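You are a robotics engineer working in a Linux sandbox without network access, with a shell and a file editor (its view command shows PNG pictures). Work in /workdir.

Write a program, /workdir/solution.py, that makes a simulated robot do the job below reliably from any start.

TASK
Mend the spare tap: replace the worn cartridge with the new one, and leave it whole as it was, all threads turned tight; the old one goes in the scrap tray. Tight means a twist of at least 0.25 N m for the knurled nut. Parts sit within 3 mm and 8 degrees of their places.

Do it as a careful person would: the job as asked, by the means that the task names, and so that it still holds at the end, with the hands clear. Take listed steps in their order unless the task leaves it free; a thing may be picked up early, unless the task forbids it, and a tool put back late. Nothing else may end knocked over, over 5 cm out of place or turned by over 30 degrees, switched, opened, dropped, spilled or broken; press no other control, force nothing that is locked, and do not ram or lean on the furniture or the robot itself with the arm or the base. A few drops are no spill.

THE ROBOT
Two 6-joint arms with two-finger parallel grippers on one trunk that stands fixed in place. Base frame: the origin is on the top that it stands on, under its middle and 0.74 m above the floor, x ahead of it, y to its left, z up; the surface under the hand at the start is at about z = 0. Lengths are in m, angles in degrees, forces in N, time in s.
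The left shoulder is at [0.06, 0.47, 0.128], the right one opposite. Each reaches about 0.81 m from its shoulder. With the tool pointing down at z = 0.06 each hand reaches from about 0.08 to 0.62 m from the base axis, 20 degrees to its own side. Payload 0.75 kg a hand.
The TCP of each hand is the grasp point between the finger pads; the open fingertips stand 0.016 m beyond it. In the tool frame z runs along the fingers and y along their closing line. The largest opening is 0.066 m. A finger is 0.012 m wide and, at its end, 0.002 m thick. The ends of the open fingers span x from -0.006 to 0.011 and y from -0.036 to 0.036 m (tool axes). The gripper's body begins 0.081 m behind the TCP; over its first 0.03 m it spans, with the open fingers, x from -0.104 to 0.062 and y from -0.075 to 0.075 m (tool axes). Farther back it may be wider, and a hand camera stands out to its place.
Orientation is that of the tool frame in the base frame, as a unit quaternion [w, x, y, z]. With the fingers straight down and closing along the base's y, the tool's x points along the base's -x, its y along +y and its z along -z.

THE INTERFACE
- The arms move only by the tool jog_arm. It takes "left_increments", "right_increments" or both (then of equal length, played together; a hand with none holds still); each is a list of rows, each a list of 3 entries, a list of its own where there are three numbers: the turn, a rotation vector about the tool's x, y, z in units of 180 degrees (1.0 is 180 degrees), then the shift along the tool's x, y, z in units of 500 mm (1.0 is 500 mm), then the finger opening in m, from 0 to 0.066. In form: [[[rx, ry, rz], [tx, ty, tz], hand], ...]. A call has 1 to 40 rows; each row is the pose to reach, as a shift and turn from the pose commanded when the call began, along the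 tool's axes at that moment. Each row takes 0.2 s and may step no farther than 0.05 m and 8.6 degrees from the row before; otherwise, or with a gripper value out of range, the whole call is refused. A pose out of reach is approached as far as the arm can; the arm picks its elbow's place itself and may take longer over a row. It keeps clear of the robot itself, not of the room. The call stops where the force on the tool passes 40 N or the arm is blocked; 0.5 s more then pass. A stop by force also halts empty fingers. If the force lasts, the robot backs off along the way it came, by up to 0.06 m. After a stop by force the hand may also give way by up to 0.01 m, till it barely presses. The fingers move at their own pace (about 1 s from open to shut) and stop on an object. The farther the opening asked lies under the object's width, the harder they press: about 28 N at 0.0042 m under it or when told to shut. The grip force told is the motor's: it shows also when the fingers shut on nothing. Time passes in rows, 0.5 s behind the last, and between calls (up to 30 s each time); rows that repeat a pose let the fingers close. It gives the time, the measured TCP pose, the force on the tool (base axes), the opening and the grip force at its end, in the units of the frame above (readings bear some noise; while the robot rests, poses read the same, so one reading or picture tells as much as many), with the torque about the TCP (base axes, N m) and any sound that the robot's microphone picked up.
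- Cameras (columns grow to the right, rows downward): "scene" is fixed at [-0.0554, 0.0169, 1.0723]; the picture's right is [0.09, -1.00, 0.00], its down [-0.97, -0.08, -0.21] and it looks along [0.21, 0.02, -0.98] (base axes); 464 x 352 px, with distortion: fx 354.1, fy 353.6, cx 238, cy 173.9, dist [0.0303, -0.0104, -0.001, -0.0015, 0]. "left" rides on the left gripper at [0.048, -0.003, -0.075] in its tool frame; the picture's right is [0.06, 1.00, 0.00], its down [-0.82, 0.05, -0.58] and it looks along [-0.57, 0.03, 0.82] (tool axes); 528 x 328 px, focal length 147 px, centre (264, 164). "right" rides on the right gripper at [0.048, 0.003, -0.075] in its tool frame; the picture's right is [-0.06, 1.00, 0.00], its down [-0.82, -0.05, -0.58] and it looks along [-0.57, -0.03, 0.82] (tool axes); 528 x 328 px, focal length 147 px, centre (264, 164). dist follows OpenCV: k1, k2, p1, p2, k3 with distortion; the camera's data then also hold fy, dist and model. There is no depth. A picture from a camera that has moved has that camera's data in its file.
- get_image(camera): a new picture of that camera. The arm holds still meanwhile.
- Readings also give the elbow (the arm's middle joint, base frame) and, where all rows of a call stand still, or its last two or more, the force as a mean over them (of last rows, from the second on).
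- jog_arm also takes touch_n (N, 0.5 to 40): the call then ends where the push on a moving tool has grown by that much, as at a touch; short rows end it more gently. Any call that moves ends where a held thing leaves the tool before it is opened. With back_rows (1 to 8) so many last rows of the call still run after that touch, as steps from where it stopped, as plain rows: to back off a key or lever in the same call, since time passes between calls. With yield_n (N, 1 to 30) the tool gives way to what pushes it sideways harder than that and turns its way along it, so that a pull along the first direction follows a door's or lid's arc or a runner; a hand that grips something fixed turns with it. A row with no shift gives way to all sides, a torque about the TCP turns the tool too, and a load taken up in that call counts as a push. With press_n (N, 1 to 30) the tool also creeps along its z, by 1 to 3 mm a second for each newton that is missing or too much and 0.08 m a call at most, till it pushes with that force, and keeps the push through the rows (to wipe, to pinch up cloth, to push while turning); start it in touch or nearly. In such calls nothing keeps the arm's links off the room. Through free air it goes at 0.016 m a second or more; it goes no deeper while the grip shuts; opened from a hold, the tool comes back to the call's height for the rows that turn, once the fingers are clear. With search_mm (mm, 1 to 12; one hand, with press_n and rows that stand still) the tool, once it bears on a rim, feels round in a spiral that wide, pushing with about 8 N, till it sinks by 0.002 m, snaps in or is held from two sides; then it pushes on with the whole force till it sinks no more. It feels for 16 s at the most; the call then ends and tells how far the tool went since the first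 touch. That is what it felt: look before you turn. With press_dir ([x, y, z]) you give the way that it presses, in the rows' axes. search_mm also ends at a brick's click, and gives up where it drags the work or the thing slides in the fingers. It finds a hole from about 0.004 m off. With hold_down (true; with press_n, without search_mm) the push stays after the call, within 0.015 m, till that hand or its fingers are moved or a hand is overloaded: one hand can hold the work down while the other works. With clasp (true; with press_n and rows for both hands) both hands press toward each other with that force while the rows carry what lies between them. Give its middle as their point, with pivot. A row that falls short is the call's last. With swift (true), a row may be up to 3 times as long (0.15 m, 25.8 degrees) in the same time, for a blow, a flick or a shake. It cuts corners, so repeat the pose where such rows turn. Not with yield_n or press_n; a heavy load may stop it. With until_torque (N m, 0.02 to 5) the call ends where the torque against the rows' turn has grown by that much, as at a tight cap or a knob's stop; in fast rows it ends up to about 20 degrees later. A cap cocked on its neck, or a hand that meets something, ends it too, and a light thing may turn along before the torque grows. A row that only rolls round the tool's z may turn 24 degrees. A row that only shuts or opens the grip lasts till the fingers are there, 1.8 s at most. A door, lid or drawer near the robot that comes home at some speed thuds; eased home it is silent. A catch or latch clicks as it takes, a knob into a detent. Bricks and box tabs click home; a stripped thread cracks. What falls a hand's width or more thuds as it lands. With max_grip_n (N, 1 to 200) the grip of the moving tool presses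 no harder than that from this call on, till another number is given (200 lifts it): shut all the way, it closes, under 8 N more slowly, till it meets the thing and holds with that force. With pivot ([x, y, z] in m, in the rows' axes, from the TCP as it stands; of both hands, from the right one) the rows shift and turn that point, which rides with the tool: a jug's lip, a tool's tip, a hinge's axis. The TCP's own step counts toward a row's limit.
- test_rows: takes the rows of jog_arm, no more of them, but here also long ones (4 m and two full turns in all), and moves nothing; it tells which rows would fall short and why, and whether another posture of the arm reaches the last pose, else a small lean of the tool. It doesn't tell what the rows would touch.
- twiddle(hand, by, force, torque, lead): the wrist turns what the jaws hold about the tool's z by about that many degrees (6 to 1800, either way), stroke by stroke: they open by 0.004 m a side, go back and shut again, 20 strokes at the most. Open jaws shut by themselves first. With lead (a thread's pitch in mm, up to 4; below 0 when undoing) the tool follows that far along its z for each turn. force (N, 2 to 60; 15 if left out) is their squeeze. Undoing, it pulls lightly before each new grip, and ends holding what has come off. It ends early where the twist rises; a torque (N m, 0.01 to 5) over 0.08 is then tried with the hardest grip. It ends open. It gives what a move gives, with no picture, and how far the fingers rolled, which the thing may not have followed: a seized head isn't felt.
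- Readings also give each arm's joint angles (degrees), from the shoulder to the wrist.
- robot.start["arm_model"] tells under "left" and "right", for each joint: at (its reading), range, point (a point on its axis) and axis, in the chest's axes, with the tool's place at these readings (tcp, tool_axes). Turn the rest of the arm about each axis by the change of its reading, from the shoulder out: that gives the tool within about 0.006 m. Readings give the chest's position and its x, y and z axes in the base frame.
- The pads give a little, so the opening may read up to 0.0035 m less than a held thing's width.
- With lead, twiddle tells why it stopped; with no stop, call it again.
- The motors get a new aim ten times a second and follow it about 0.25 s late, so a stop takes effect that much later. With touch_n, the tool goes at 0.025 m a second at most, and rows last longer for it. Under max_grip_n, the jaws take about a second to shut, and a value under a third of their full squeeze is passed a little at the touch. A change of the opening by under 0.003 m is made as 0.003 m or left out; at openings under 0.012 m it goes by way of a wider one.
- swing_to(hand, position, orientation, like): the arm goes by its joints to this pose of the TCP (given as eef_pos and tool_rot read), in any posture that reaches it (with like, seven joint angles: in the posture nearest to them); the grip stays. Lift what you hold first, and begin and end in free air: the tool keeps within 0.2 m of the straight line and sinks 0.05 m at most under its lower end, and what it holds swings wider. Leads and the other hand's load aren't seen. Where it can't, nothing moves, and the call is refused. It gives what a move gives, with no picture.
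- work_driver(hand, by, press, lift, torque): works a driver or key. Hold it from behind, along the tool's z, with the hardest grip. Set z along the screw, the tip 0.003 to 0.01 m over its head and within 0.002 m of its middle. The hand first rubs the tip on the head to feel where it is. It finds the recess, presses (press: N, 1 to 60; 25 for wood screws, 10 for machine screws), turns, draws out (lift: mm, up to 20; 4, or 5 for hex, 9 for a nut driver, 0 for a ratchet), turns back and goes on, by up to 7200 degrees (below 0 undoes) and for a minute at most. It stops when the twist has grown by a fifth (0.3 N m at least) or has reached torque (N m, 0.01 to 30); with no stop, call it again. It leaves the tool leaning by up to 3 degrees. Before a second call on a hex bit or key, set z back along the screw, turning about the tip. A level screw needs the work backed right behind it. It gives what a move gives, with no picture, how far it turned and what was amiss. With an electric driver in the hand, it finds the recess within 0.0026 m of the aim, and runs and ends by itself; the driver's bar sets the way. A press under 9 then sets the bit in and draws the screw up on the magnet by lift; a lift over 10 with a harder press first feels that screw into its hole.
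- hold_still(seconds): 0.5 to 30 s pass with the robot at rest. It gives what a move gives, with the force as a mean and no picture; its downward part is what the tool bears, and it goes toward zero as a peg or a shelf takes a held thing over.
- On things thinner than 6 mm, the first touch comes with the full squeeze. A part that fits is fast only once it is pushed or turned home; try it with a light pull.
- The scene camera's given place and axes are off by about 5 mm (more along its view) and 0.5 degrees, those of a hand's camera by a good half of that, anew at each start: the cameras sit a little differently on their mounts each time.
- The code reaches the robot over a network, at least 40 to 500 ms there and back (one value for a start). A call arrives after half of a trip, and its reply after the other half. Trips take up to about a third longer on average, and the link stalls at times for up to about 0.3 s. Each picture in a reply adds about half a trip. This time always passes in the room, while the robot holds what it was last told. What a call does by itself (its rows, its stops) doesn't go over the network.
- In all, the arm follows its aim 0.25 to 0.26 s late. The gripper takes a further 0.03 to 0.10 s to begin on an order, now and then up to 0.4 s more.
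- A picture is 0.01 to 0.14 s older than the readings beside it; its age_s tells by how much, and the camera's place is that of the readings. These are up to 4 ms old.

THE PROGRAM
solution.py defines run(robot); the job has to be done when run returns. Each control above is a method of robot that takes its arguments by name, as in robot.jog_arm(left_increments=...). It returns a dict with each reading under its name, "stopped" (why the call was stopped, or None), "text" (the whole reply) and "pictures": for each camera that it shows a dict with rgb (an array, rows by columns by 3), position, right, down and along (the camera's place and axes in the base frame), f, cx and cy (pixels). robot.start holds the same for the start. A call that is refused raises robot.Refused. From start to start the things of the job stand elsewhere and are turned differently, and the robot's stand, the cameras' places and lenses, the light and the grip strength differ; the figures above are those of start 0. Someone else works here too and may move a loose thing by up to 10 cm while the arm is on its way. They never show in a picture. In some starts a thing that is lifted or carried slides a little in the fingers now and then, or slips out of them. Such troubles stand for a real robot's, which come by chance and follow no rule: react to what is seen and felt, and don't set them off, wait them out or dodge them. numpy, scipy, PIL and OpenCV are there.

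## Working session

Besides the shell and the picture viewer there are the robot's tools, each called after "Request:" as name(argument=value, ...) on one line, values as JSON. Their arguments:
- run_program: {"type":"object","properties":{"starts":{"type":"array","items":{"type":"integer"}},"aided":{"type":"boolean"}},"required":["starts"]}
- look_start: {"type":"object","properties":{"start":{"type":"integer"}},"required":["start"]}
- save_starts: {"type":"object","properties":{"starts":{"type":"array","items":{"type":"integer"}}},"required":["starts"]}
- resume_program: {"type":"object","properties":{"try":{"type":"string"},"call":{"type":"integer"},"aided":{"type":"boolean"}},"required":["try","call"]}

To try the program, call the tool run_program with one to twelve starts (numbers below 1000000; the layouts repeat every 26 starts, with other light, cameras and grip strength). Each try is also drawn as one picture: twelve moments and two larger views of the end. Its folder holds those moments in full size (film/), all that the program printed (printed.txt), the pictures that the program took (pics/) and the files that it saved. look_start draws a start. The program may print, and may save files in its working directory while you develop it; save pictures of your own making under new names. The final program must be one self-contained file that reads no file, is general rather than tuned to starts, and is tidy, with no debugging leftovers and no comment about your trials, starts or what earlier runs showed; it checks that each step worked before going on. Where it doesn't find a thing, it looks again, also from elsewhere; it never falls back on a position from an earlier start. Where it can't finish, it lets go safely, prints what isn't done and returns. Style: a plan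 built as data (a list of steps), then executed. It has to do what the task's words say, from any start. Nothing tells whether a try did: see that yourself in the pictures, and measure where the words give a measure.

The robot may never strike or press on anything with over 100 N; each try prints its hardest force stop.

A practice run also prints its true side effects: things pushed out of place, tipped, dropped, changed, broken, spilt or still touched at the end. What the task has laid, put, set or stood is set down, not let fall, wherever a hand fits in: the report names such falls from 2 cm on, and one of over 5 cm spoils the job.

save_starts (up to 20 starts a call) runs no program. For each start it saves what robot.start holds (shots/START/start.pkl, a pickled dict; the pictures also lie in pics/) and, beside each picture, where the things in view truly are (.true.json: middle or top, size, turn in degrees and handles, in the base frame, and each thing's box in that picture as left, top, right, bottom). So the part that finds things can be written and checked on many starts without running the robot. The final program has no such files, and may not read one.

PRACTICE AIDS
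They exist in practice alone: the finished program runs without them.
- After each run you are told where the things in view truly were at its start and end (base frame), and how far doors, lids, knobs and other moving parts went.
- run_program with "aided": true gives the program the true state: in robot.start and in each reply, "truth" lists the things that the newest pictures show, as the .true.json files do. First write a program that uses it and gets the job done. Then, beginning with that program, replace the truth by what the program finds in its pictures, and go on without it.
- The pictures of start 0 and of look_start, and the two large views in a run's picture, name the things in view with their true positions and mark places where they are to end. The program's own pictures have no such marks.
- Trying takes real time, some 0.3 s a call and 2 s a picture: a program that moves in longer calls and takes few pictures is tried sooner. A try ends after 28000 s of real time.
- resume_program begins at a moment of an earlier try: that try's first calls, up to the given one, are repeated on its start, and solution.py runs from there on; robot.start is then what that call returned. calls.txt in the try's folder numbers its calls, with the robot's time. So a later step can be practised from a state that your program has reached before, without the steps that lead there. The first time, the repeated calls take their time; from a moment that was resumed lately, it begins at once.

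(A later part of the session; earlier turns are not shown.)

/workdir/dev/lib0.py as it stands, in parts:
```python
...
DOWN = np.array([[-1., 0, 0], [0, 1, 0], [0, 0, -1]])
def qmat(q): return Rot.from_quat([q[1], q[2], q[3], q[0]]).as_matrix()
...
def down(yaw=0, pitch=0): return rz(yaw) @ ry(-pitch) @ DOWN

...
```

```bash
cd /workdir/runs/005_start0; cut -c1-120 printed.txt | head -92; python3 -c "
from PIL import Image
W=Image.new('RGB',(528*3,328*4))
for k in range(11):
    W.paste(Image.open('p%d.png'%k),((k%3)*528,(k//3)*328))
W.save('../../tmp/a.png')
"
```

```text
[{'name': 'spare tap', 'centre': [0.225, -0.034, 0.067], 'size': [0.15, 0.179, 0.133], 'yaw': -106.0, 'tilt': 0, 'foot_t
 t=1.8 right [251.9 -45.7 251.6] [ -0.3  -0.2 -15.6] F [-2.4, -6.1, -2.9] T [0.0, 0.04, 0.02] w 0.066 g 0.0 stop None
hold t=4.2 right [252.9 -44.6 251.4] [ -0.2  -0.3 -16. ] F [-2.4, -5.4, -2.3] T [0.07, 0.0, -0.04] w 0.066 g 0.0 stop No
hold t=6.0 right [252.9 -44.5 251.6] [ -0.2  -0.3 -16. ] F [-2.6, -4.4, -3.4] T [0.07, 0.0, 0.01] w 0.066 g 0.0 stop Non
ax0 +1 t=7.1 right [253.  -44.1 251.4] [ -0.2  -0.3 -16. ] F [-3.1, -6.2, -3.0] T [0.06, -0.01, 0.0] w 0.066 g 0.1 stop 
ax0 +1 t=8.2 right [253.5 -43.  250.9] [ -0.2  -0.3 -16. ] F [-2.8, -6.3, -3.3] T [0.07, -0.01, 0.02] w 0.066 g 0.1 stop
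ax0 +1 t=9.2 right [254.6 -42.8 251. ] [ -0.2  -0.3 -15.9] F [-3.3, -5.9, -3.5] T [0.07, 0.0, 0.0] w 0.066 g 0.1 stop No
ax0 +1 t=10.2 right [255.7 -42.7 250.5] [ -0.2  -0.3 -15.9] F [-3.3, -6.0, -3.6] T [0.07, -0.04, -0.01] w 0.066 g 0.1 st
ax0 +1 t=11.3 right [256.7 -42.6 250.2] [ -0.2  -0.3 -15.9] F [-2.3, -6.7, -3.6] T [0.08, -0.03, 0.0] w 0.066 g 0.1 stop
ax0 +1 t=12.3 right [258.  -42.8 249.7] [ -0.3  -0.3 -15.9] F [-2.7, -6.1, -2.9] T [0.08, -0.04, 0.0] w 0.066 g 0.1 stop
ax0 +1 t=13.3 right [259.2 -42.9 250.7] [ -0.2  -0.3 -16. ] F [-2.3, -5.5, -3.6] T [0.07, -0.02, -0.01] w 0.066 g 0.0 st
ax0 +1 t=14.4 right [261.2 -43.1 250.5] [ -0.2  -0.3 -16. ] F [-3.4, -5.8, -4.2] T [0.08, -0.05, 0.01] w 0.066 g 0.0 sto
ax0 -1 t=15.4 right [261.5 -43.1 250.6] [ -0.2  -0.3 -16. ] F [-2.0, -4.4, -2.6] T [0.03, -0.01, 0.04] w 0.066 g 0.1 sto
ax0 -1 t=16.5 right [261.5 -43.  250.7] [ -0.2  -0.3 -16. ] F [0.1, 1.0, 1.2] T [-0.06, 0.05, 0.02] w 0.066 g 0.1 stop N
ax0 -1 t=17.5 right [260.9 -42.6 250.5] [ -0.1  -0.4 -16. ] F [1.2, 2.3, 1.8] T [-0.08, 0.08, 0.05] w 0.066 g 0.1 stop N
ax0 -1 t=18.5 right [259.6 -42.6 247.2] [ -0.6  -0.3 -16. ] F [2.8, 6.1, 2.2] T [-0.09, 0.06, 0.01] w 0.066 g 0.1 stop N
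ax0 -1 t=19.5 right [259.6 -42.4 246.4] [ -0.6  -0.3 -16. ] F [2.9, 4.6, 2.2] T [-0.07, 0.04, 0.02] w 0.066 g 0.0 stop N
ax0 -1 t=20.6 right [258.  -41.9 245.9] [ -0.6  -0.3 -16. ] F [2.6, 5.4, 3.7] T [-0.08, 0.04, 0.01] w 0.066 g 0.0 stop N
ax0 -1 t=21.6 right [256.8 -41.1 245.2] [ -0.6  -0.3 -16. ] F [2.9, 5.0, 3.3] T [-0.08, 0.09, 0.05] w 0.066 g 0.1 stop N
ax0 -1 t=22.7 right [255.3 -41.  245.1] [ -0.6  -0.3 -16. ] F [1.5, 1.9, 0.7] T [0.04, -0.04, -0.01] w 0.066 g 0.0 stop 
ax0 -1 t=23.8 right [255.1 -41.2 244.6] [ -0.8  -0.3 -16. ] F [3.0, 6.2, 3.0] T [-0.05, 0.06, 0.01] w 0.066 g 0.1 stop N
ax0 -1 t=24.8 right [254.3 -41.1 244. ] [ -1.   -0.3 -16. ] F [3.3, 7.2, 3.4] T [-0.1, 0.0, -0.01] w 0.066 g 0.1 stop No
ax0 -1 t=25.9 right [253.3 -40.8 243.1] [ -1.1  -0.2 -16. ] F [2.5, 7.8, 4.1] T [-0.09, 0.06, 0.01] w 0.066 g 0.0 stop N
ax0 -1 t=26.9 right [252.6 -40.8 241.6] [ -1.2  -0.2 -16. ] F [3.4, 6.9, 3.3] T [-0.07, 0.08, 0.01] w 0.066 g 0.0 stop N
ax0 -1 t=27.9 right [251.4 -40.6 241.7] [ -1.2  -0.2 -16.1] F [4.3, 6.9, 3.4] T [-0.09, 0.03, 0.01] w 0.066 g 0.1 stop N
ax0 -1 t=29.0 right [250.4 -40.5 241.5] [ -1.2  -0.2 -16.1] F [3.9, 6.6, 2.6] T [-0.01, 0.02, 0.01] w 0.066 g 0.1 stop N
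ax0 +1 t=30.0 right [250.3 -40.6 241.6] [ -1.2  -0.2 -16. ] F [3.4, 7.4, 2.7] T [-0.08, 0.05, 0.01] w 0.066 g 0.0 stop N
ax0 +1 t=31.0 right [250.3 -40.7 241.7] [ -1.2  -0.2 -16. ] F [2.3, 4.9, 2.1] T [-0.04, 0.02, -0.03] w 0.066 g 0.1 stop 
ax0 +1 t=32.0 right [250.3 -40.8 241.8] [ -1.2  -0.2 -16. ] F [0.6, 2.1, 0.0] T [0.02, 0.05, 0.01] w 0.066 g 0.1 stop No
ax0 +1 t=33.1 right [251.3 -41.5 241.9] [ -1.1  -0.2 -16. ] F [-0.8, -1.3, -1.7] T [0.1, -0.03, 0.05] w 0.066 g 0.0 stop
ax0 +1 t=34.2 right [252.1 -41.7 244.4] [ -0.9  -0.2 -16. ] F [-0.1, -2.6, -2.6] T [0.13, -0.03, 0.03] w 0.066 g 0.0 sto
ax0 +1 t=35.2 right [252.8 -41.6 245.2] [ -0.8  -0.2 -16. ] F [-1.9, -3.5, -3.7] T [0.08, -0.04, 0.0] w 0.066 g 0.0 stop
ax1 +1 t=36.3 right [253.1 -41.4 246.4] [ -0.6  -0.3 -16. ] F [-2.2, -3.9, -3.3] T [0.09, 0.0, -0.02] w 0.066 g 0.1 stop
ax1 +1 t=37.3 right [253.2 -41.2 247.8] [ -0.5  -0.3 -16. ] F [-2.2, -4.6, -4.5] T [0.07, -0.04, 0.01] w 0.066 g 0.0 sto
ax1 +1 t=38.3 right [253.3 -41.  250.2] [ -0.3  -0.4 -16. ] F [-2.0, -6.0, -3.5] T [0.07, 0.0, 0.0] w 0.066 g 0.0 stop N
ax1 +1 t=39.4 right [253.7 -39.9 249.6] [ -0.2  -0.4 -16. ] F [-2.3, -6.0, -3.7] T [0.09, -0.02, 0.01] w 0.066 g 0.0 sto
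ax1 +1 t=40.4 right [254.1 -39.2 250.8] [ -0.2  -0.4 -16. ] F [-2.9, -6.7, -3.8] T [0.08, 0.0, 0.0] w 0.066 g 0.0 stop N
ax1 +1 t=41.4 right [254.3 -38.5 250.5] [ -0.2  -0.4 -16. ] F [-1.9, -6.2, -2.7] T [0.06, -0.04, -0.01] w 0.066 g 0.0 st
ax1 +1 t=42.4 right [253.7 -38.1 250.6] [ -0.2  -0.4 -16. ] F [-3.3, -6.2, -4.5] T [0.1, -0.03, -0.03] w 0.066 g 0.0 sto
ax1 +1 t=43.5 right [254.2 -35.8 249.7] [ -0.3  -0.4 -16. ] F [-3.3, -6.5, -3.3] T [0.08, -0.02, 0.04] w 0.066 g 0.1 sto
ax1 -1 t=44.5 right [254.2 -35.7 249.8] [ -0.3  -0.4 -16. ] F [-0.1, -0.5, 0.3] T [0.03, 0.01, -0.03] w 0.066 g 0.1 stop
ax1 -1 t=45.5 right [254.2 -35.8 249.6] [ -0.3  -0.4 -16. ] F [1.2, 3.6, 1.7] T [-0.1, 0.04, 0.0] w 0.066 g 0.1 stop Non
ax1 -1 t=46.5 right [253.9 -36.3 247.1] [ -0.5  -0.3 -16. ] F [2.6, 5.8, 2.9] T [-0.06, 0.03, 0.01] w 0.066 g 0.0 stop N
ax1 -1 t=47.6 right [253.8 -36.4 246.7] [ -0.5  -0.3 -16. ] F [1.9, 5.3, 2.5] T [-0.06, 0.02, 0.02] w 0.066 g 0.0 stop N
ax1 -1 t=48.6 right [253.9 -36.6 245.2] [ -0.8  -0.3 -16. ] F [2.1, 6.3, 2.4] T [-0.09, 0.05, -0.02] w 0.066 g 0.0 stop 
ax1 -1 t=49.7 right [254.2 -37.4 242.9] [ -1.1  -0.3 -16. ] F [3.1, 7.7, 3.4] T [-0.11, 0.03, 0.01] w 0.066 g 0.0 stop N
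ax1 -1 t=50.7 right [254.3 -37.8 241.7] [ -1.2  -0.3 -16. ] F [4.4, 6.6, 3.1] T [-0.07, 0.05, 0.0] w 0.066 g 0.1 stop No
ax1 -1 t=51.8 right [254.8 -39.4 242. ] [ -1.2  -0.3 -16. ] F [4.0, 7.9, 3.1] T [-0.09, 0.03, 0.01] w 0.066 g 0.0 stop N
ax1 -1 t=52.8 right [254.2 -40.2 241.5] [ -1.1  -0.3 -16. ] F [3.6, 8.3, 4.1] T [-0.08, 0.03, 0.0] w 0.066 g 0.0 stop No
ax1 -1 t=53.9 right [254.4 -41.  241.4] [ -1.2  -0.3 -16. ] F [3.7, 7.7, 3.0] T [-0.09, 0.06, -0.01] w 0.066 g 0.1 stop 
ax1 -1 t=54.9 right [253.8 -42.8 241.7] [ -1.2  -0.3 -15.9] F [3.1, 6.4, 2.7] T [-0.05, 0.06, 0.02] w 0.066 g 0.1 stop N
ax1 -1 t=56.0 right [254.5 -43.6 241.5] [ -1.2  -0.3 -15.9] F [3.4, 6.1, 2.4] T [-0.06, 0.01, -0.03] w 0.066 g 0.0 stop 
ax1 -1 t=57.0 right [254.3 -45.2 242.5] [ -1.2  -0.3 -16. ] F [3.6, 7.8, 3.4] T [-0.06, 0.05, 0.02] w 0.066 g 0.1 stop N
ax1 -1 t=58.0 right [254.6 -45.8 242.5] [ -1.2  -0.3 -16. ] F [2.8, 7.6, 3.5] T [-0.09, 0.01, -0.02] w 0.066 g 0.0 stop 
ax1 +1 t=59.0 right [254.6 -45.9 242.5] [ -1.2  -0.3 -16. ] F [1.8, 3.5, 0.8] T [0.0, 0.02, 0.01] w 0.066 g 0.1 stop Non
ax1 +1 t=60.1 right [254.5 -46.  242.7] [ -1.2  -0.3 -16. ] F [-0.6, -1.1, -2.3] T [0.02, -0.01, -0.03] w 0.066 g 0.0 st
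ax1 +1 t=61.1 right [254.4 -46.  244.5] [ -1.   -0.3 -16. ] F [-2.0, -3.6, -3.4] T [0.09, -0.02, -0.02] w 0.066 g 0.1 st
ax1 +1 t=62.1 right [254.6 -45.5 246.7] [ -0.6  -0.3 -16. ] F [-1.2, -4.3, -3.1] T [0.08, -0.09, -0.02] w 0.066 g 0.1 st
ax1 +1 t=63.2 right [254.9 -44.9 249.8] [ -0.3  -0.4 -16. ] F [-2.2, -6.0, -3.7] T [0.08, -0.02, -0.01] w 0.066 g 0.1 st
ax1 +1 t=64.3 right [254.1 -44.4 250.1] [ -0.3  -0.4 -16. ] F [-2.5, -5.9, -2.7] T [0.0, -0.01, 0.04] w 0.066 g 0.0 stop
ax2 +1 t=65.3 right [254.3 -44.  250.2] [ -0.3  -0.4 -16. ] F [-3.0, -5.6, -4.1] T [0.1, -0.01, 0.01] w 0.066 g 0.1 stop
ax2 +1 t=66.4 right [254.2 -44.1 251.8] [ -0.2  -0.4 -16. ] F [-2.9, -5.9, -3.7] T [0.05, -0.01, 0.01] w 0.066 g 0.1 sto
ax2 +1 t=67.4 right [254.4 -44.  252.7] [ -0.2  -0.4 -16. ] F [-2.9, -5.3, -3.8] T [0.1, -0.03, -0.02] w 0.066 g 0.0 sto
ax2 +1 t=68.4 right [254.1 -44.2 253.6] [ -0.3  -0.4 -16. ] F [-2.2, -6.0, -3.4] T [0.08, 0.0, -0.01] w 0.066 g 0.2 stop
ax2 +1 t=69.4 right [254.1 -44.2 254.1] [ -0.3  -0.4 -16. ] F [-2.9, -6.6, -4.2] T [0.08, -0.05, -0.01] w 0.066 g 0.1 st
ax2 +1 t=70.5 right [253.8 -44.4 254.7] [ -0.3  -0.4 -16. ] F [-3.1, -5.8, -3.5] T [0.11, -0.02, 0.01] w 0.066 g 0.2 sto
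ax2 +1 t=71.5 right [253.8 -44.5 256.5] [ -0.3  -0.4 -16. ] F [-3.1, -6.2, -3.5] T [0.04, -0.01, 0.01] w 0.066 g 0.0 sto
ax2 +1 t=72.5 right [254.1 -44.4 257.4] [ -0.2  -0.4 -16. ] F [-2.2, -6.7, -3.7] T [0.08, -0.03, 0.0] w 0.066 g 0.0 stop
ax2 -1 t=73.6 right [254.2 -44.3 257.5] [ -0.2  -0.4 -16. ] F [-2.0, -2.9, -2.1] T [-0.04, 0.06, 0.0] w 0.066 g 0.1 stop
ax2 -1 t=74.8 right [253.9 -44.2 256.4] [ -0.4  -0.4 -16. ] F [-2.6, -4.6, -3.2] T [0.01, -0.02, 0.01] w 0.066 g 0.1 sto
ax2 -1 t=75.9 right [254.3 -43.5 255.9] [ -0.2  -0.4 -16. ] F [-0.5, 0.1, 0.8] T [-0.06, 0.03, 0.01] w 0.066 g 0.0 stop 
ax2 -1 t=76.9 right [254.5 -43.  255.8] [ -0.1  -0.4 -16. ] F [-0.4, 0.2, 1.1] T [-0.09, 0.03, 0.02] w 0.066 g 0.1 stop 
ax2 -1 t=77.9 right [255.  -42.3 254.5] [ -0.1  -0.4 -16. ] F [0.4, 2.5, 2.1] T [-0.06, 0.04, -0.04] w 0.066 g 0.1 stop 
ax2 -1 t=78.9 right [254.9 -42.4 254.2] [ -0.1  -0.4 -16. ] F [0.9, 1.8, 2.1] T [-0.14, 0.01, 0.01] w 0.066 g 0.0 stop N
ax2 -1 t=79.9 right [255.  -41.6 252.7] [  0.1  -0.5 -16. ] F [1.3, 2.1, 2.3] T [-0.09, 0.07, 0.01] w 0.066 g 0.0 stop N
ax2 -1 t=81.0 right [255.  -41.9 250.6] [ -0.1  -0.4 -16. ] F [1.4, 2.7, 2.0] T [-0.07, 0.05, 0.01] w 0.066 g 0.0 stop N
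ax2 -1 t=82.0 right [255.  -41.6 249.4] [ -0.1  -0.4 -16. ] F [0.9, 3.0, 2.6] T [-0.1, 0.04, 0.0] w 0.066 g 0.0 stop Non
ax2 -1 t=83.1 right [254.9 -41.5 247.2] [ -0.3  -0.4 -16. ] F [2.4, 2.8, 2.4] T [-0.1, 0.02, -0.02] w 0.066 g 0.0 stop N
ax2 -1 t=84.1 right [255.2 -41.5 245.7] [ -0.4  -0.4 -16. ] F [0.8, 3.4, 2.3] T [-0.08, 0.01, -0.02] w 0.066 g 0.2 stop 
ax2 -1 t=85.1 right [255.1 -41.6 244.6] [ -0.4  -0.4 -16. ] F [1.5, 4.8, 2.7] T [-0.08, 0.02, -0.03] w 0.066 g 0.0 stop 
ax2 -1 t=86.2 right [255.1 -41.2 242.6] [ -0.5  -0.4 -15.9] F [2.1, 4.8, 1.9] T [-0.08, 0.02, 0.01] w 0.066 g 0.0 stop N
ax2 -1 t=87.2 right [255.1 -41.3 239.9] [ -0.6  -0.3 -15.9] F [2.5, 5.1, 3.4] T [-0.11, 0.07, 0.02] w 0.066 g 0.0 stop N
ax2 +1 t=88.2 right [255.1 -41.4 239.9] [ -0.6  -0.3 -15.9] F [1.7, 2.5, 0.9] T [0.06, -0.03, 0.02] w 0.066 g 0.1 stop N
ax2 +1 t=89.3 right [254.9 -41.7 240. ] [ -0.8  -0.3 -15.9] F [-0.6, -1.1, -2.0] T [0.11, -0.03, 0.01] w 0.066 g 0.2 sto
ax2 +1 t=90.3 right [254.4 -42.6 240.1] [ -1.   -0.3 -15.9] F [-0.2, -2.2, -2.3] T [0.07, -0.05, 0.01] w 0.066 g 0.0 sto
ax2 +1 t=91.3 right [254.3 -42.6 242.9] [ -0.9  -0.2 -15.9] F [-1.5, -3.2, -2.9] T [0.07, -0.06, 0.01] w 0.066 g 0.0 sto
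ax2 +1 t=92.4 right [254.3 -42.9 243.6] [ -0.9  -0.2 -15.9] F [-2.2, -2.5, -2.5] T [0.06, -0.02, 0.02] w 0.066 g 0.0 sto
ax2 +1 t=93.4 right [254.3 -43.1 244.7] [ -0.8  -0.3 -15.9] F [-2.4, -3.9, -2.3] T [0.09, 0.0, -0.01] w 0.066 g 0.0 stop
 t=94.6 right [285.2 -45.3 236.3] [ -0.    0.2 -16.6] F [-2.3, -6.2, -2.8] T [-0.08, 0.03, -0.01] w 0.066 g 0.0 stop Non
[62.0, 26.8, 0.0, 50.3, 0.2, 103.0, 78.6]
 t=96.2 right [255.4 -37.3 212.6] [ -0.1   0.2 -15.2] F [1.9, 6.5, 3.0] T [-0.03, 0.02, -0.01] w 0.066 g 0.1 stop None
[65.6, 24.3, 0.0, 59.0, 0.3, 96.9, 80.8]
```

View /workdir/tmp/a.png

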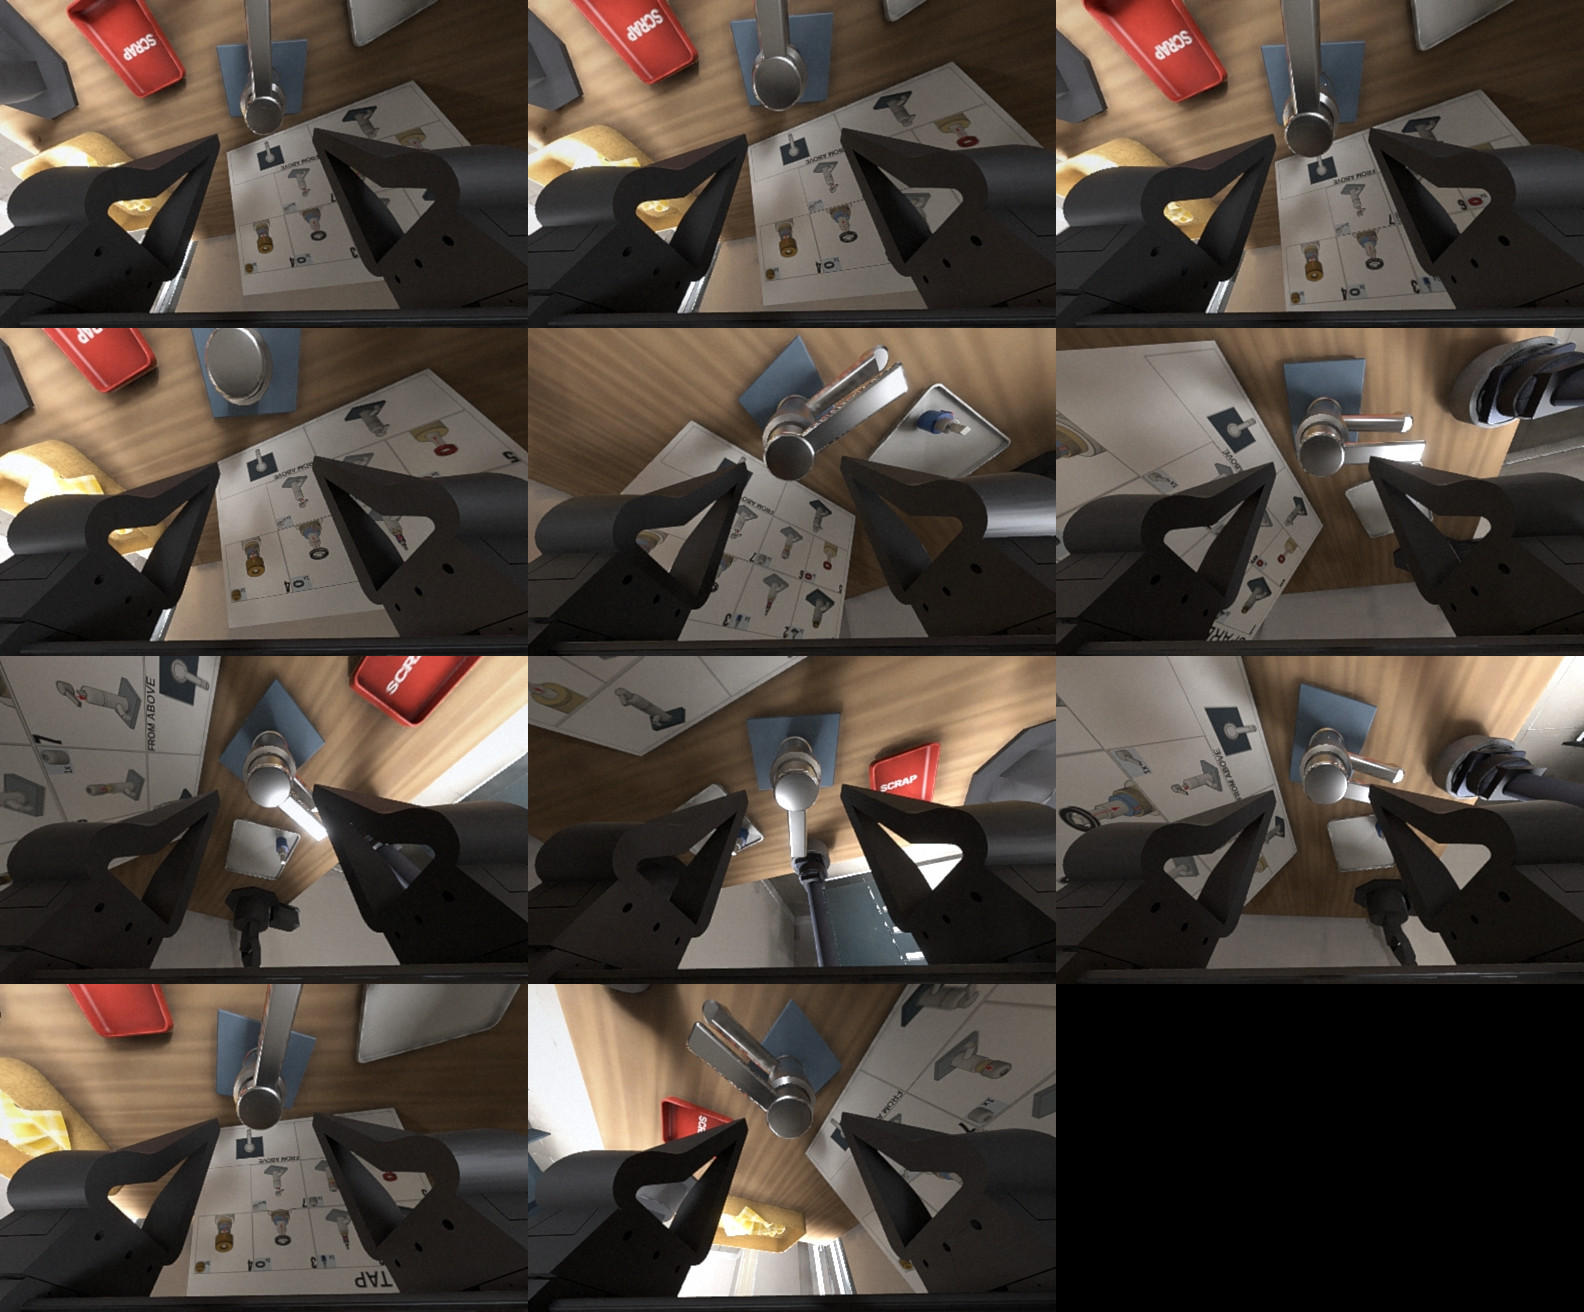

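```bash
cd /workdir; cat > dev/viz.py <<'EOF'
import pickle, numpy as np, cv2, glob, json
from PIL import Image
from scipy.spatial.transform import Rotation as Rot
def load(f):
    d = pickle.load(open(f, 'rb')); return d['pic'], d['read']
def camR(P): return np.array([P['right'], P['down'], P['along']]).T
def proj(P, X, R=None, c=None):
    R = camR(P) if R is None else R; c = P['position'] if c is None else c
    Y = (np.atleast_2d(X) - c) @ R
    return np.c_[P['f'] * Y[:, 0] / Y[:, 2] + P['cx'], P['f'] * Y[:, 1] / Y[:, 2] + P['cy']]
def rz(d): return Rot.from_euler('z', d, degrees=True).as_matrix()
def circle(c, r, n=48):
    a = np.linspace(0, 2 * np.pi, n + 1); return np.asarray(c) + r * np.c_[np.cos(a), np.sin(a), 0 * a]
def rect(c, sx, sy, yaw, z):
    p = np.array([[-1, -1], [1, -1], [1, 1], [-1, 1], [-1, -1]]) * [sx / 2, sy / 2]
    return np.c_[p, 0 * p[:, 0]] @ rz(yaw).T + [c[0], c[1], z]
def big(rgb, s=3, gamma=0.7, box=None):
    im = ((rgb / 255.) ** gamma * 255).astype(np.uint8)
    return cv2.resize(im, None, fx=s, fy=s, interpolation=cv2.INTER_CUBIC)
def poly(im, uv, s=3, col=(0, 255, 0)):
    cv2.polylines(im, [np.round(((uv + .5) * s - .5) * 16).astype(np.int32)], False, col, 1, cv2.LINE_AA, 4)
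def grid(ims, n, out):
    h = max(i.shape[0] for i in ims); w = max(i.shape[1] for i in ims)
    W = np.zeros((h * ((len(ims) + n - 1) // n), w * n, 3), np.uint8)
    for k, i in enumerate(ims): W[k // n * h:k // n * h + i.shape[0], k % n * w:k % n * w + i.shape[1]] = i
    Image.fromarray(W).save(out)
EOF
cat > tmp/o1.py <<'EOF'
import sys; sys.path.insert(0,'dev')
from viz import *
ims=[]
for k in (0,1,4,5,7,10):
    P,rd=load(f'runs/005_start0/p{k}.pkl')
    im=big(P['rgb'])
    ax=np.array([.254,-.043,0])
    for c in (rect(ax,.15,.12,-106,0),rect(ax,.15,.12,-106,.015),circle(ax+[0,0,.186],.019),circle(ax+[0,0,.16],.0265),rect([.131,-.227],.11,.13,-89,.025),rect([.157,.206],.2,.17,-79,.012)):
        poly(im,proj(P,c))
    ims.append(im[:540,400:1200])
grid(ims,2,'tmp/a.png')
print(rd['truth'])
EOF
python3 tmp/o1.py
```

```text
[{'name': 'spare tap', 'centre': [0.225, -0.034, 0.067], 'size': [0.15, 0.179, 0.133], 'yaw': -106.0, 'tilt': 0, 'foot_top_z': [0.0, 0.133]}, {'name': 'new cartridge', 'centre': [0.124, 0.138, 0.041], 'size': [0.03, 0.032, 0.074], 'yaw': -79.0, 'tilt': 0, 'foot_top_z': [0.004, 0.078]}, {'name': 'mixer handle', 'centre': [0.224, -0.034, 0.177], 'size': [0.038, 0.099, 0.024], 'yaw': -106.0, 'tilt': 3, 'foot_top_z': [0.162, 0.191]}, {'name': 'dome cover', 'centre': [0.254, -0.043, 0.139], 'size': [0.053, 0.053, 0.047], 'yaw': -106.0, 'tilt': 0, 'foot_top_z': [0.115, 0.162]}, {'name': 'scrap tray', 'top': [0.131, -0.227, 0.004], 'size': [0.104, 0.124], 'yaw': -89.0}, {'name': 'leaflet', 'centre': [0.457, 0.027, 0.133], 'size': [0.42, 0.193, 0.265], 'yaw': -86.0, 'tilt': 0, 'foot_top_z': [0.0, 0.265]}, {'name': 'scrap tray', 'centre': [0.131, -0.227, 0.013], 'size': [0.11, 0.13, 0.025], 'yaw': -89.0, 'tilt': 0, 'foot_top_z': [0.0, 0.025]}, {'name':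 'parts tray', 'centre': [0.157, 0.206, 0.006], 'size': [0.2, 0.17, 0.012], 'yaw': -79.0, 'tilt': 0, 'foot_top_z': [0.0, 0.012]}]
```

View /workdir/tmp/a.png

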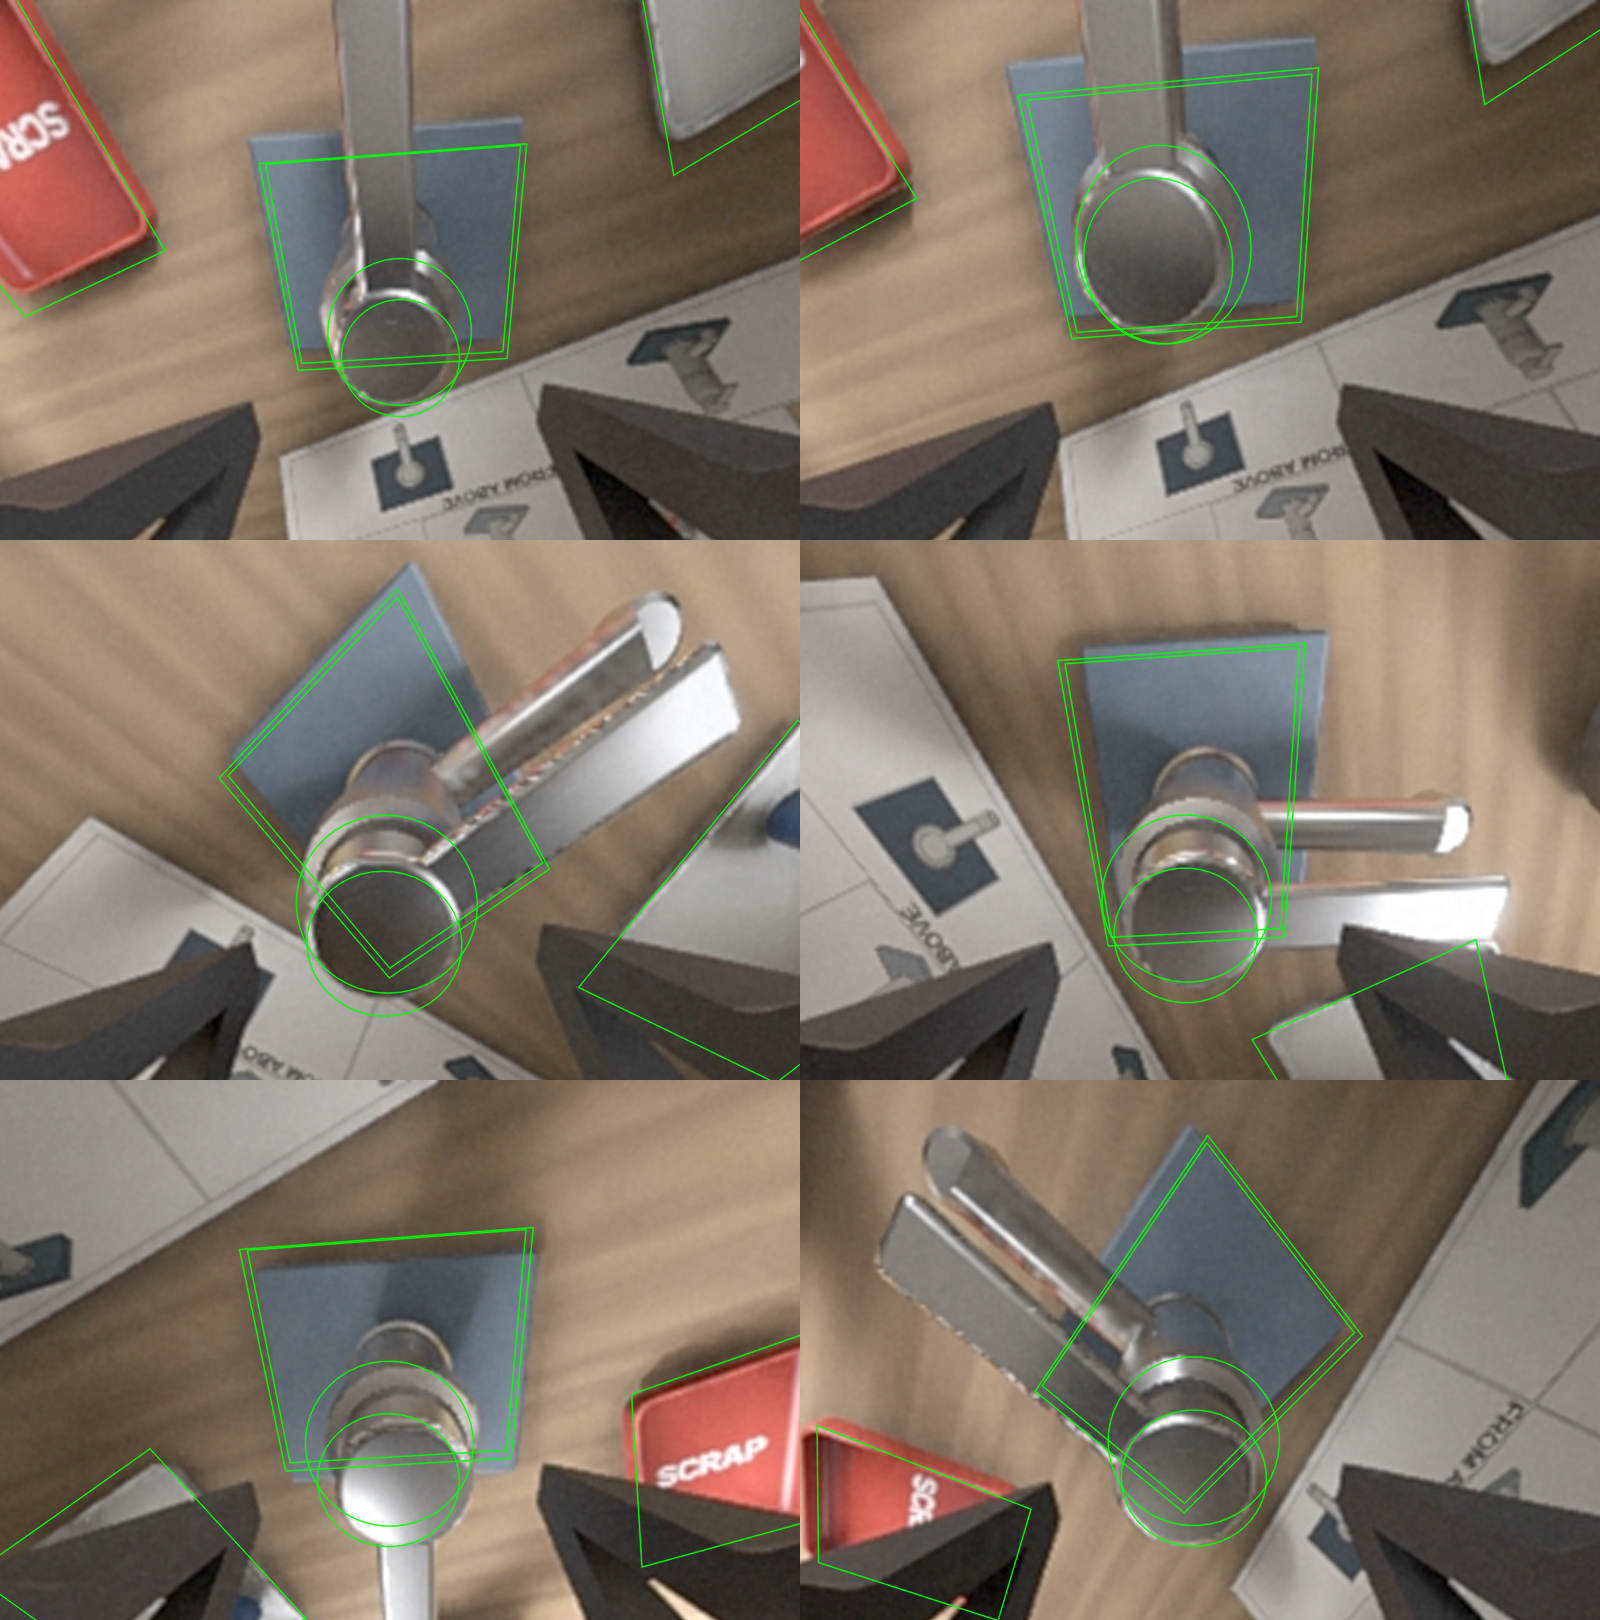

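```bash
cd /workdir; cat > dev/kin.py <<'EOF'
class Kin:
    def __init__(s, model, chest):
        keep = [0, 1, 3, 4, 5, 6]
        s.at = np.radians(np.array(model['at'])[keep])
        s.pt = np.array(model['point'])[keep] + chest
        s.ax = np.array(model['axis'])[keep]; s.ax /= np.linalg.norm(s.ax, axis=1)[:, None]
        s.tcp = np.array(model['tcp']) + chest
        s.R0 = Rot.from_matrix(np.array(model['tool_axes']).T).as_matrix()
        s.keep = keep
    def fk(s, q):
        R = np.eye(3); t = np.zeros(3); P = []; A = []
        for j in range(6):
            P.append(R @ s.pt[j] + t); A.append(R @ s.ax[j])
            Q = Rot.from_rotvec(s.ax[j] * (q[j] - s.at[j])).as_matrix()
            t = t + R @ (s.pt[j] - Q @ s.pt[j]); R = R @ Q
        p = R @ s.tcp + t; A = np.array(A)
        return p, R @ s.R0, np.vstack([np.cross(A, p - np.array(P)).T, A.T])
    def ik(s, p, R, q):
        q = np.array(q, float)
        for _ in range(30):
            p0, R0, J = s.fk(q)
            e = np.r_[p - p0, Rot.from_matrix(R @ R0.T).as_rotvec()]
            if np.abs(e).max() < 1e-7: break
            d = np.linalg.solve(J.T @ J + 1e-6 * np.eye(6), J.T @ e)
            q += d * min(1, .3 / np.abs(d).max())
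        return q
EOF
cat > tmp/k1.py <<'EOF'
exec(open('dev/lib0.py').read()); exec(open('dev/kin.py').read())
import re
np.set_printoptions(precision=2,suppress=True,linewidth=200)
d=pickle.load(open('shots/0/start.pkl','rb'))
for h in ('left','right'):
    K=Kin(d['arm_model'][h],np.array(d['chest position']))
    print(K.fk(K.at)[:2])
for k in range(11):
    rd=pickle.load(open(f'runs/005_start0/p{k}.pkl','rb'))['read']
    q=np.radians(np.array(rd['right_joint angles'])[K.keep]); p,R,J=K.fk(q)
    print((p-rd['right_eef_pos'])*1000, np.degrees(Rot.from_matrix(R@qmat(rd['right_tool_rot']).T).as_rotvec()))
q=np.radians([65,24,55,0,100,80])
cmd=None
for l in open('runs/005_start0/printed.txt'):
    m=re.match(r'ax(\d) ([+-]1) t=\S+ right \[(.*?)\] \[(.*?)\] F (\[.*?\]) T (\[.*?\])',l)
    if not m: continue
    p=np.array(m[3].split(),float)/1000; e=np.array(m[4].split(),float); R=Rot.from_euler('xyz',e,degrees=True).as_matrix()@DOWN
    if cmd is None: cmd=np.array([.254,-.043,.25])
    cmd[int(m[1])]+=int(m[2])*.001
    q=K.ik(p,R,q); qc=K.ik(cmd,down(-16),q); J=K.fk(q)[2]
    tau=J.T@np.r_[eval(m[5]),eval(m[6])]
    print(m[1],m[2],np.degrees(qc-q),tau)
EOF
python3 tmp/k1.py
```

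```text
(array([0.3 , 0.47, 0.32]), array([[-1.  ,  0.  , -0.01],
       [ 0.  ,  1.  , -0.  ],
       [ 0.01, -0.  , -1.  ]]))
(array([ 0.29, -0.2 ,  0.32]), array([[-1.  , -0.01, -0.01],
       [-0.01,  1.  , -0.01],
       [ 0.01, -0.01, -1.  ]]))
[ 0.16 -0.13 -0.37] [ 0.02  0.07 -0.04]
[-0.07 -0.15 -0.2 ] [-0.05 -0.04 -0.05]
[ 0.02  0.26 -0.49] [ 0.    0.08 -0.04]
[ 0.77 -0.35 -0.27] [-0.13 -0.07 -0.02]
[ 0.11 -0.44 -0.02] [-0.09  0.03  0.04]
[ 0.16 -0.14 -0.09] [-0.04  0.09 -0.09]
[-0.4  -0.15 -0.11] [-0.    0.01 -0.06]
[0.18 0.12 0.21] [ 0.03 -0.06 -0.06]
[ 0.33 -0.08 -0.16] [-0.07 -0.09  0.05]
[ 0.08 -0.02  0.05] [ 0.08 -0.04 -0.06]
[-0.05 -0.05 -0.01] [ 0.01 -0.07 -0.02]
0 +1 [-0.31  0.26 -0.15  0.34 -0.27 -0.22] [0.12 0.49 1.68 0.07 1.32 0.  ]
0 +1 [-0.42  0.08  0.05  0.34 -0.28 -0.33] [-0.    0.63  1.75  0.02  1.31 -0.02]
0 +1 [-0.42  0.01  0.18  0.34 -0.35 -0.23] [0.26 0.75 1.79 0.14 1.28 0.  ]
0 +1 [-0.41  0.01  0.08  0.34 -0.25 -0.22] [0.23 0.78 1.82 0.09 1.28 0.01]
0 +1 [-0.41  0.01  0.03  0.34 -0.19 -0.23] [-0.33  0.75  1.84 -0.13  1.32  0.  ]
0 +1 [-0.38 -0.04  0.    0.35 -0.21 -0.19] [-0.05  0.46  1.58 -0.02  1.24  0.  ]
0 +1 [-0.34 -0.01  0.15  0.34 -0.29 -0.26] [-0.12  0.89  1.71 -0.03  1.12  0.01]
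0 +1 [-0.22 -0.06  0.2   0.34 -0.29 -0.13] [ 0.3   1.07  1.95  0.11  1.24 -0.01]
0 -1 [-0.08 -0.23  0.5   0.34 -0.41  0.01] [ 0.01  0.6   1.31  0.    0.93 -0.04]
0 -1 [ 0.03 -0.39  0.77  0.34 -0.53  0.11] [ 0.18 -0.37 -0.39  0.09 -0.11 -0.02]
0 -1 [ 0.01 -0.41  0.76  0.42 -0.39  0.12] [-0.   -0.43 -0.73  0.03 -0.41 -0.05]
0 -1 [-0.01 -0.64  0.48  0.4  -0.39  0.09] [ 0.03 -0.13 -1.37  0.02 -1.23 -0.01]
0 -1 [ 0.09 -0.75  0.51  0.4  -0.3   0.19] [-0.3  -0.32 -1.24 -0.12 -0.99 -0.02]
0 -1 [ 0.   -0.77  0.44  0.4  -0.22  0.1 ] [-0.03 -0.95 -1.75 -0.02 -1.1  -0.01]
0 -1 [-0.06 -0.91  0.52  0.4  -0.16  0.03] [-0.21 -0.77 -1.58 -0.05 -1.03 -0.05]
0 -1 [-0.12 -0.86  0.43  0.4  -0.12 -0.03] [-0.28 -0.11 -0.56 -0.14 -0.52  0.01]
0 -1 [-0.03 -1.07  0.66  0.43 -0.34  0.07] [-0.07 -0.54 -1.69 -0.   -1.3  -0.01]
0 -1 [-0.03 -1.27  0.86  0.45 -0.54  0.08] [-0.03 -0.59 -1.91 -0.06 -1.48  0.01]
0 -1 [-0.   -1.39  0.89  0.36 -0.56  0.08] [ 0.44 -0.89 -2.14  0.19 -1.5  -0.01]
0 -1 [ 0.03 -1.42  0.64  0.38 -0.38  0.11] [-0.12 -0.58 -1.87 -0.01 -1.43 -0.01]
0 -1 [-0.   -1.46  0.71  0.37 -0.42 -0.02] [-0.52 -0.59 -1.95 -0.23 -1.5  -0.01]
0 -1 [-0.01 -1.47  0.69  0.37 -0.38 -0.02] [-0.41 -0.34 -1.74 -0.16 -1.49 -0.01]
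0 +1 [-0.13 -1.33  0.48  0.37 -0.31 -0.04] [-0.04 -0.25 -1.77 -0.01 -1.52 -0.01]
0 +1 [-0.23 -1.19  0.29  0.37 -0.25 -0.15] [-0.09 -0.33 -1.28 -0.03 -1.03  0.03]
0 +1 [-0.34 -1.06  0.09  0.37 -0.19 -0.26] [ 0.15  0.25 -0.29  0.11 -0.43 -0.01]
0 +1 [-0.3  -0.79 -0.32  0.36  0.05 -0.22] [ 0.14  0.52  0.59  0.07  0.19 -0.05]
0 +1 [-0.3  -0.69  0.    0.33 -0.18 -0.23] [-0.43  0.81  0.94 -0.15  0.34 -0.03]
0 +1 [-0.34 -0.64  0.08  0.32 -0.21 -0.26] [0.14 1.18 1.49 0.06 0.69 0.  ]
1 +1 [-0.29 -0.34 -0.16  0.39 -0.05 -0.2 ] [0.17 0.94 1.45 0.11 0.8  0.02]
1 +1 [-0.23 -0.14 -0.2   0.38 -0.11 -0.14] [ 0.07  1.43  1.87  0.02  0.93 -0.01]
1 +1 [-0.21  0.09 -0.11  0.45 -0.22 -0.1 ] [-0.3   0.81  1.73 -0.09  1.19  0.  ]
1 +1 [-0.17  0.16 -0.34  0.44  0.04 -0.06] [-0.16  0.87  1.78 -0.04  1.19 -0.01]
1 +1 [-0.11  0.1  -0.01  0.44 -0.23  0.  ] [-0.05  0.83  1.92  0.02  1.38  0.  ]
1 +1 [-0.07  0.18 -0.2   0.44 -0.12  0.04] [-0.39  0.42  1.49 -0.17  1.21  0.01]
1 +1 [-0.11  0.41 -0.55  0.44  0.    0.01] [0.19 1.17 2.05 0.1  1.29 0.03]
1 +1 [-0.12 -0.03 -0.01  0.45 -0.2  -0.  ] [ 0.21  0.6   1.75  0.1   1.37 -0.04]
1 -1 [-0.18 -0.34  0.52  0.45 -0.42 -0.06] [-0.08 -0.23 -0.05 -0.01  0.08  0.03]
1 -1 [-0.22 -0.57  0.85  0.45 -0.53 -0.1 ] [ 0.18 -0.24 -0.84  0.06 -0.65 -0.  ]
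1 -1 [-0.25 -0.68  0.54  0.38 -0.31 -0.15] [ 0.01 -0.55 -1.55 -0.   -1.2  -0.01]
1 -1 [-0.3  -0.88  0.78  0.38 -0.36 -0.21] [ 0.22 -0.46 -1.35  0.08 -1.05 -0.02]
1 -1 [-0.35 -1.29  1.16  0.42 -0.62 -0.25] [ 0.29 -0.26 -1.41  0.13 -1.21  0.02]
1 -1 [-0.35 -1.51  1.05  0.47 -0.59 -0.23] [ 0.16 -0.55 -1.92  0.04 -1.53 -0.01]
1 -1 [-0.37 -1.68  1.1   0.48 -0.56 -0.26] [-0.62 -0.5  -1.81 -0.24 -1.47 -0.  ]
1 -1 [-0.29 -1.6   1.01  0.48 -0.56 -0.18] [-0.17 -0.36 -1.94 -0.09 -1.66 -0.01]
1 -1 [-0.36 -1.44  0.66  0.47 -0.26 -0.25] [ 0.06 -0.82 -2.29  0.01 -1.71 -0.  ]
1 -1 [-0.36 -1.6   0.89  0.48 -0.43 -0.25] [-0.1  -0.34 -1.88 -0.03 -1.59  0.01]
1 -1 [-0.38 -1.34  0.52  0.48 -0.32 -0.18] [-0.06 -0.39 -1.66 -0.   -1.34 -0.02]
1 -1 [-0.32 -1.46  0.66  0.49 -0.35 -0.11] [-0.29 -0.28 -1.57 -0.14 -1.32  0.03]
1 -1 [-0.31 -1.34  0.67  0.49 -0.47 -0.2 ] [ 0.01 -0.53 -2.06  0.01 -1.63 -0.02]
1 -1 [-0.3  -1.47  0.87  0.49 -0.54 -0.19] [ 0.27 -0.62 -2.01  0.08 -1.51  0.02]
1 +1 [-0.24 -1.2   0.44  0.49 -0.38 -0.14] [-0.07  0.09 -0.75 -0.02 -0.77 -0.01]
1 +1 [-0.2  -0.93  0.05  0.49 -0.26 -0.09] [0.01 0.91 0.81 0.01 0.22 0.03]
1 +1 [-0.15 -0.59 -0.14  0.46 -0.22 -0.04] [0.13 1.02 1.44 0.08 0.72 0.02]
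1 +1 [-0.07 -0.25 -0.25  0.4  -0.05  0.02] [-0.35  0.81  1.37 -0.18  0.77  0.02]
1 +1 [-0.04 -0.09  0.11  0.45 -0.25  0.07] [-0.24  0.87  1.81 -0.08  1.19  0.01]
1 +1 [-0.11  0.11 -0.15  0.45 -0.19  0.  ] [-0.04  0.48  1.59 -0.03  1.27 -0.04]
2 +1 [-0.1   0.05 -0.23  0.45 -0.05  0.01] [ 0.2   1.05  1.9   0.12  1.17 -0.01]
2 +1 [-0.1   0.14 -0.26  0.44 -0.01  0.01] [ 0.1   0.87  1.84  0.06  1.26 -0.01]
2 +1 [-0.09  0.1  -0.22  0.44 -0.02  0.03] [0.19 0.92 1.74 0.1  1.1  0.02]
2 +1 [-0.12  0.09 -0.23  0.45 -0.1   0.  ] [-0.24  0.72  1.69 -0.06  1.2   0.01]
2 +1 [-0.12  0.13 -0.4   0.46  0.02  0.  ] [-0.06  0.96  2.   -0.03  1.34  0.01]
2 +1 [-0.14  0.26 -0.67  0.46  0.18 -0.02] [ 0.21  0.7   1.7   0.12  1.2  -0.01]
2 +1 [-0.13  0.22 -0.46  0.46 -0.   -0.01] [ 0.13  0.71  1.79  0.06  1.34 -0.01]
2 +1 [-0.1   0.27 -0.56  0.44  0.15  0.02] [-0.36  0.74  1.81 -0.14  1.31  0.  ]
2 -1 [-0.09  0.14 -0.13  0.44 -0.15  0.03] [ 0.29  0.59  1.08  0.16  0.75 -0.  ]
2 -1 [-0.14 -0.04  0.15  0.47 -0.44 -0.02] [ 0.23  0.8   1.53  0.08  1.03 -0.01]
2 -1 [-0.12 -0.12  0.37  0.44 -0.39 -0.  ] [ 0.24 -0.32 -0.15  0.1   0.09 -0.01]
2 -1 [-0.12 -0.24  0.75  0.43 -0.55 -0.01] [ 0.23 -0.42 -0.23  0.08  0.09 -0.02]
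2 -1 [-0.1  -0.46  1.04  0.43 -0.62  0.01] [ 0.28 -0.61 -0.83  0.13 -0.42  0.04]
2 -1 [-0.1  -0.47  1.2   0.43 -0.77  0.01] [-0.02 -0.6  -0.72 -0.06 -0.27 -0.01]
2 -1 [-0.16 -0.44  1.04  0.5  -0.43 -0.04] [-0.14 -0.67 -0.86 -0.04 -0.38 -0.01]
2 -1 [-0.12 -0.48  0.9   0.42 -0.46 -0.01] [-0.06 -0.48 -0.87 -0.01 -0.52 -0.01]
2 -1 [-0.13 -0.54  0.96  0.42 -0.45 -0.03] [ 0.2  -0.74 -1.04  0.07 -0.51 -0.  ]
2 -1 [-0.16 -0.67  0.91  0.45 -0.49 -0.05] [-0.5  -0.61 -1.05 -0.23 -0.61  0.02]
2 -1 [-0.13 -0.76  0.97  0.47 -0.55 -0.03] [ 0.3  -0.6  -1.03  0.1  -0.6   0.02]
2 -1 [-0.14 -0.71  0.87  0.47 -0.5  -0.03] [ 0.26 -0.61 -1.36  0.09 -0.91  0.03]
2 -1 [-0.17 -0.84  0.89  0.48 -0.48  0.04] [ 0.05 -0.21 -1.17 -0.   -0.96 -0.01]
2 -1 [-0.13 -0.82  0.52  0.39 -0.25  0.06] [-0.06 -0.84 -1.63 -0.02 -1.   -0.02]
2 +1 [-0.12 -0.74  0.18  0.39  0.    0.06] [-0.22 -0.16 -0.73 -0.1  -0.66 -0.02]
2 +1 [-0.14 -0.77  0.06  0.42 -0.04  0.05] [ 0.05  0.69  0.64  0.04  0.13 -0.01]
2 +1 [-0.16 -0.62 -0.36  0.45  0.04  0.03] [-0.33  0.76  0.86 -0.15  0.32 -0.01]
2 +1 [-0.13 -0.63  0.02  0.34 -0.24  0.05] [ 0.03  0.87  1.22 -0.01  0.61 -0.01]
2 +1 [-0.11 -0.53 -0.2   0.34 -0.12  0.07] [ 0.47  0.74  1.08  0.2   0.57 -0.02]
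2 +1 [-0.14 -0.38 -0.44  0.43  0.07  0.06] [0.26 0.47 1.18 0.15 0.82 0.01]
```

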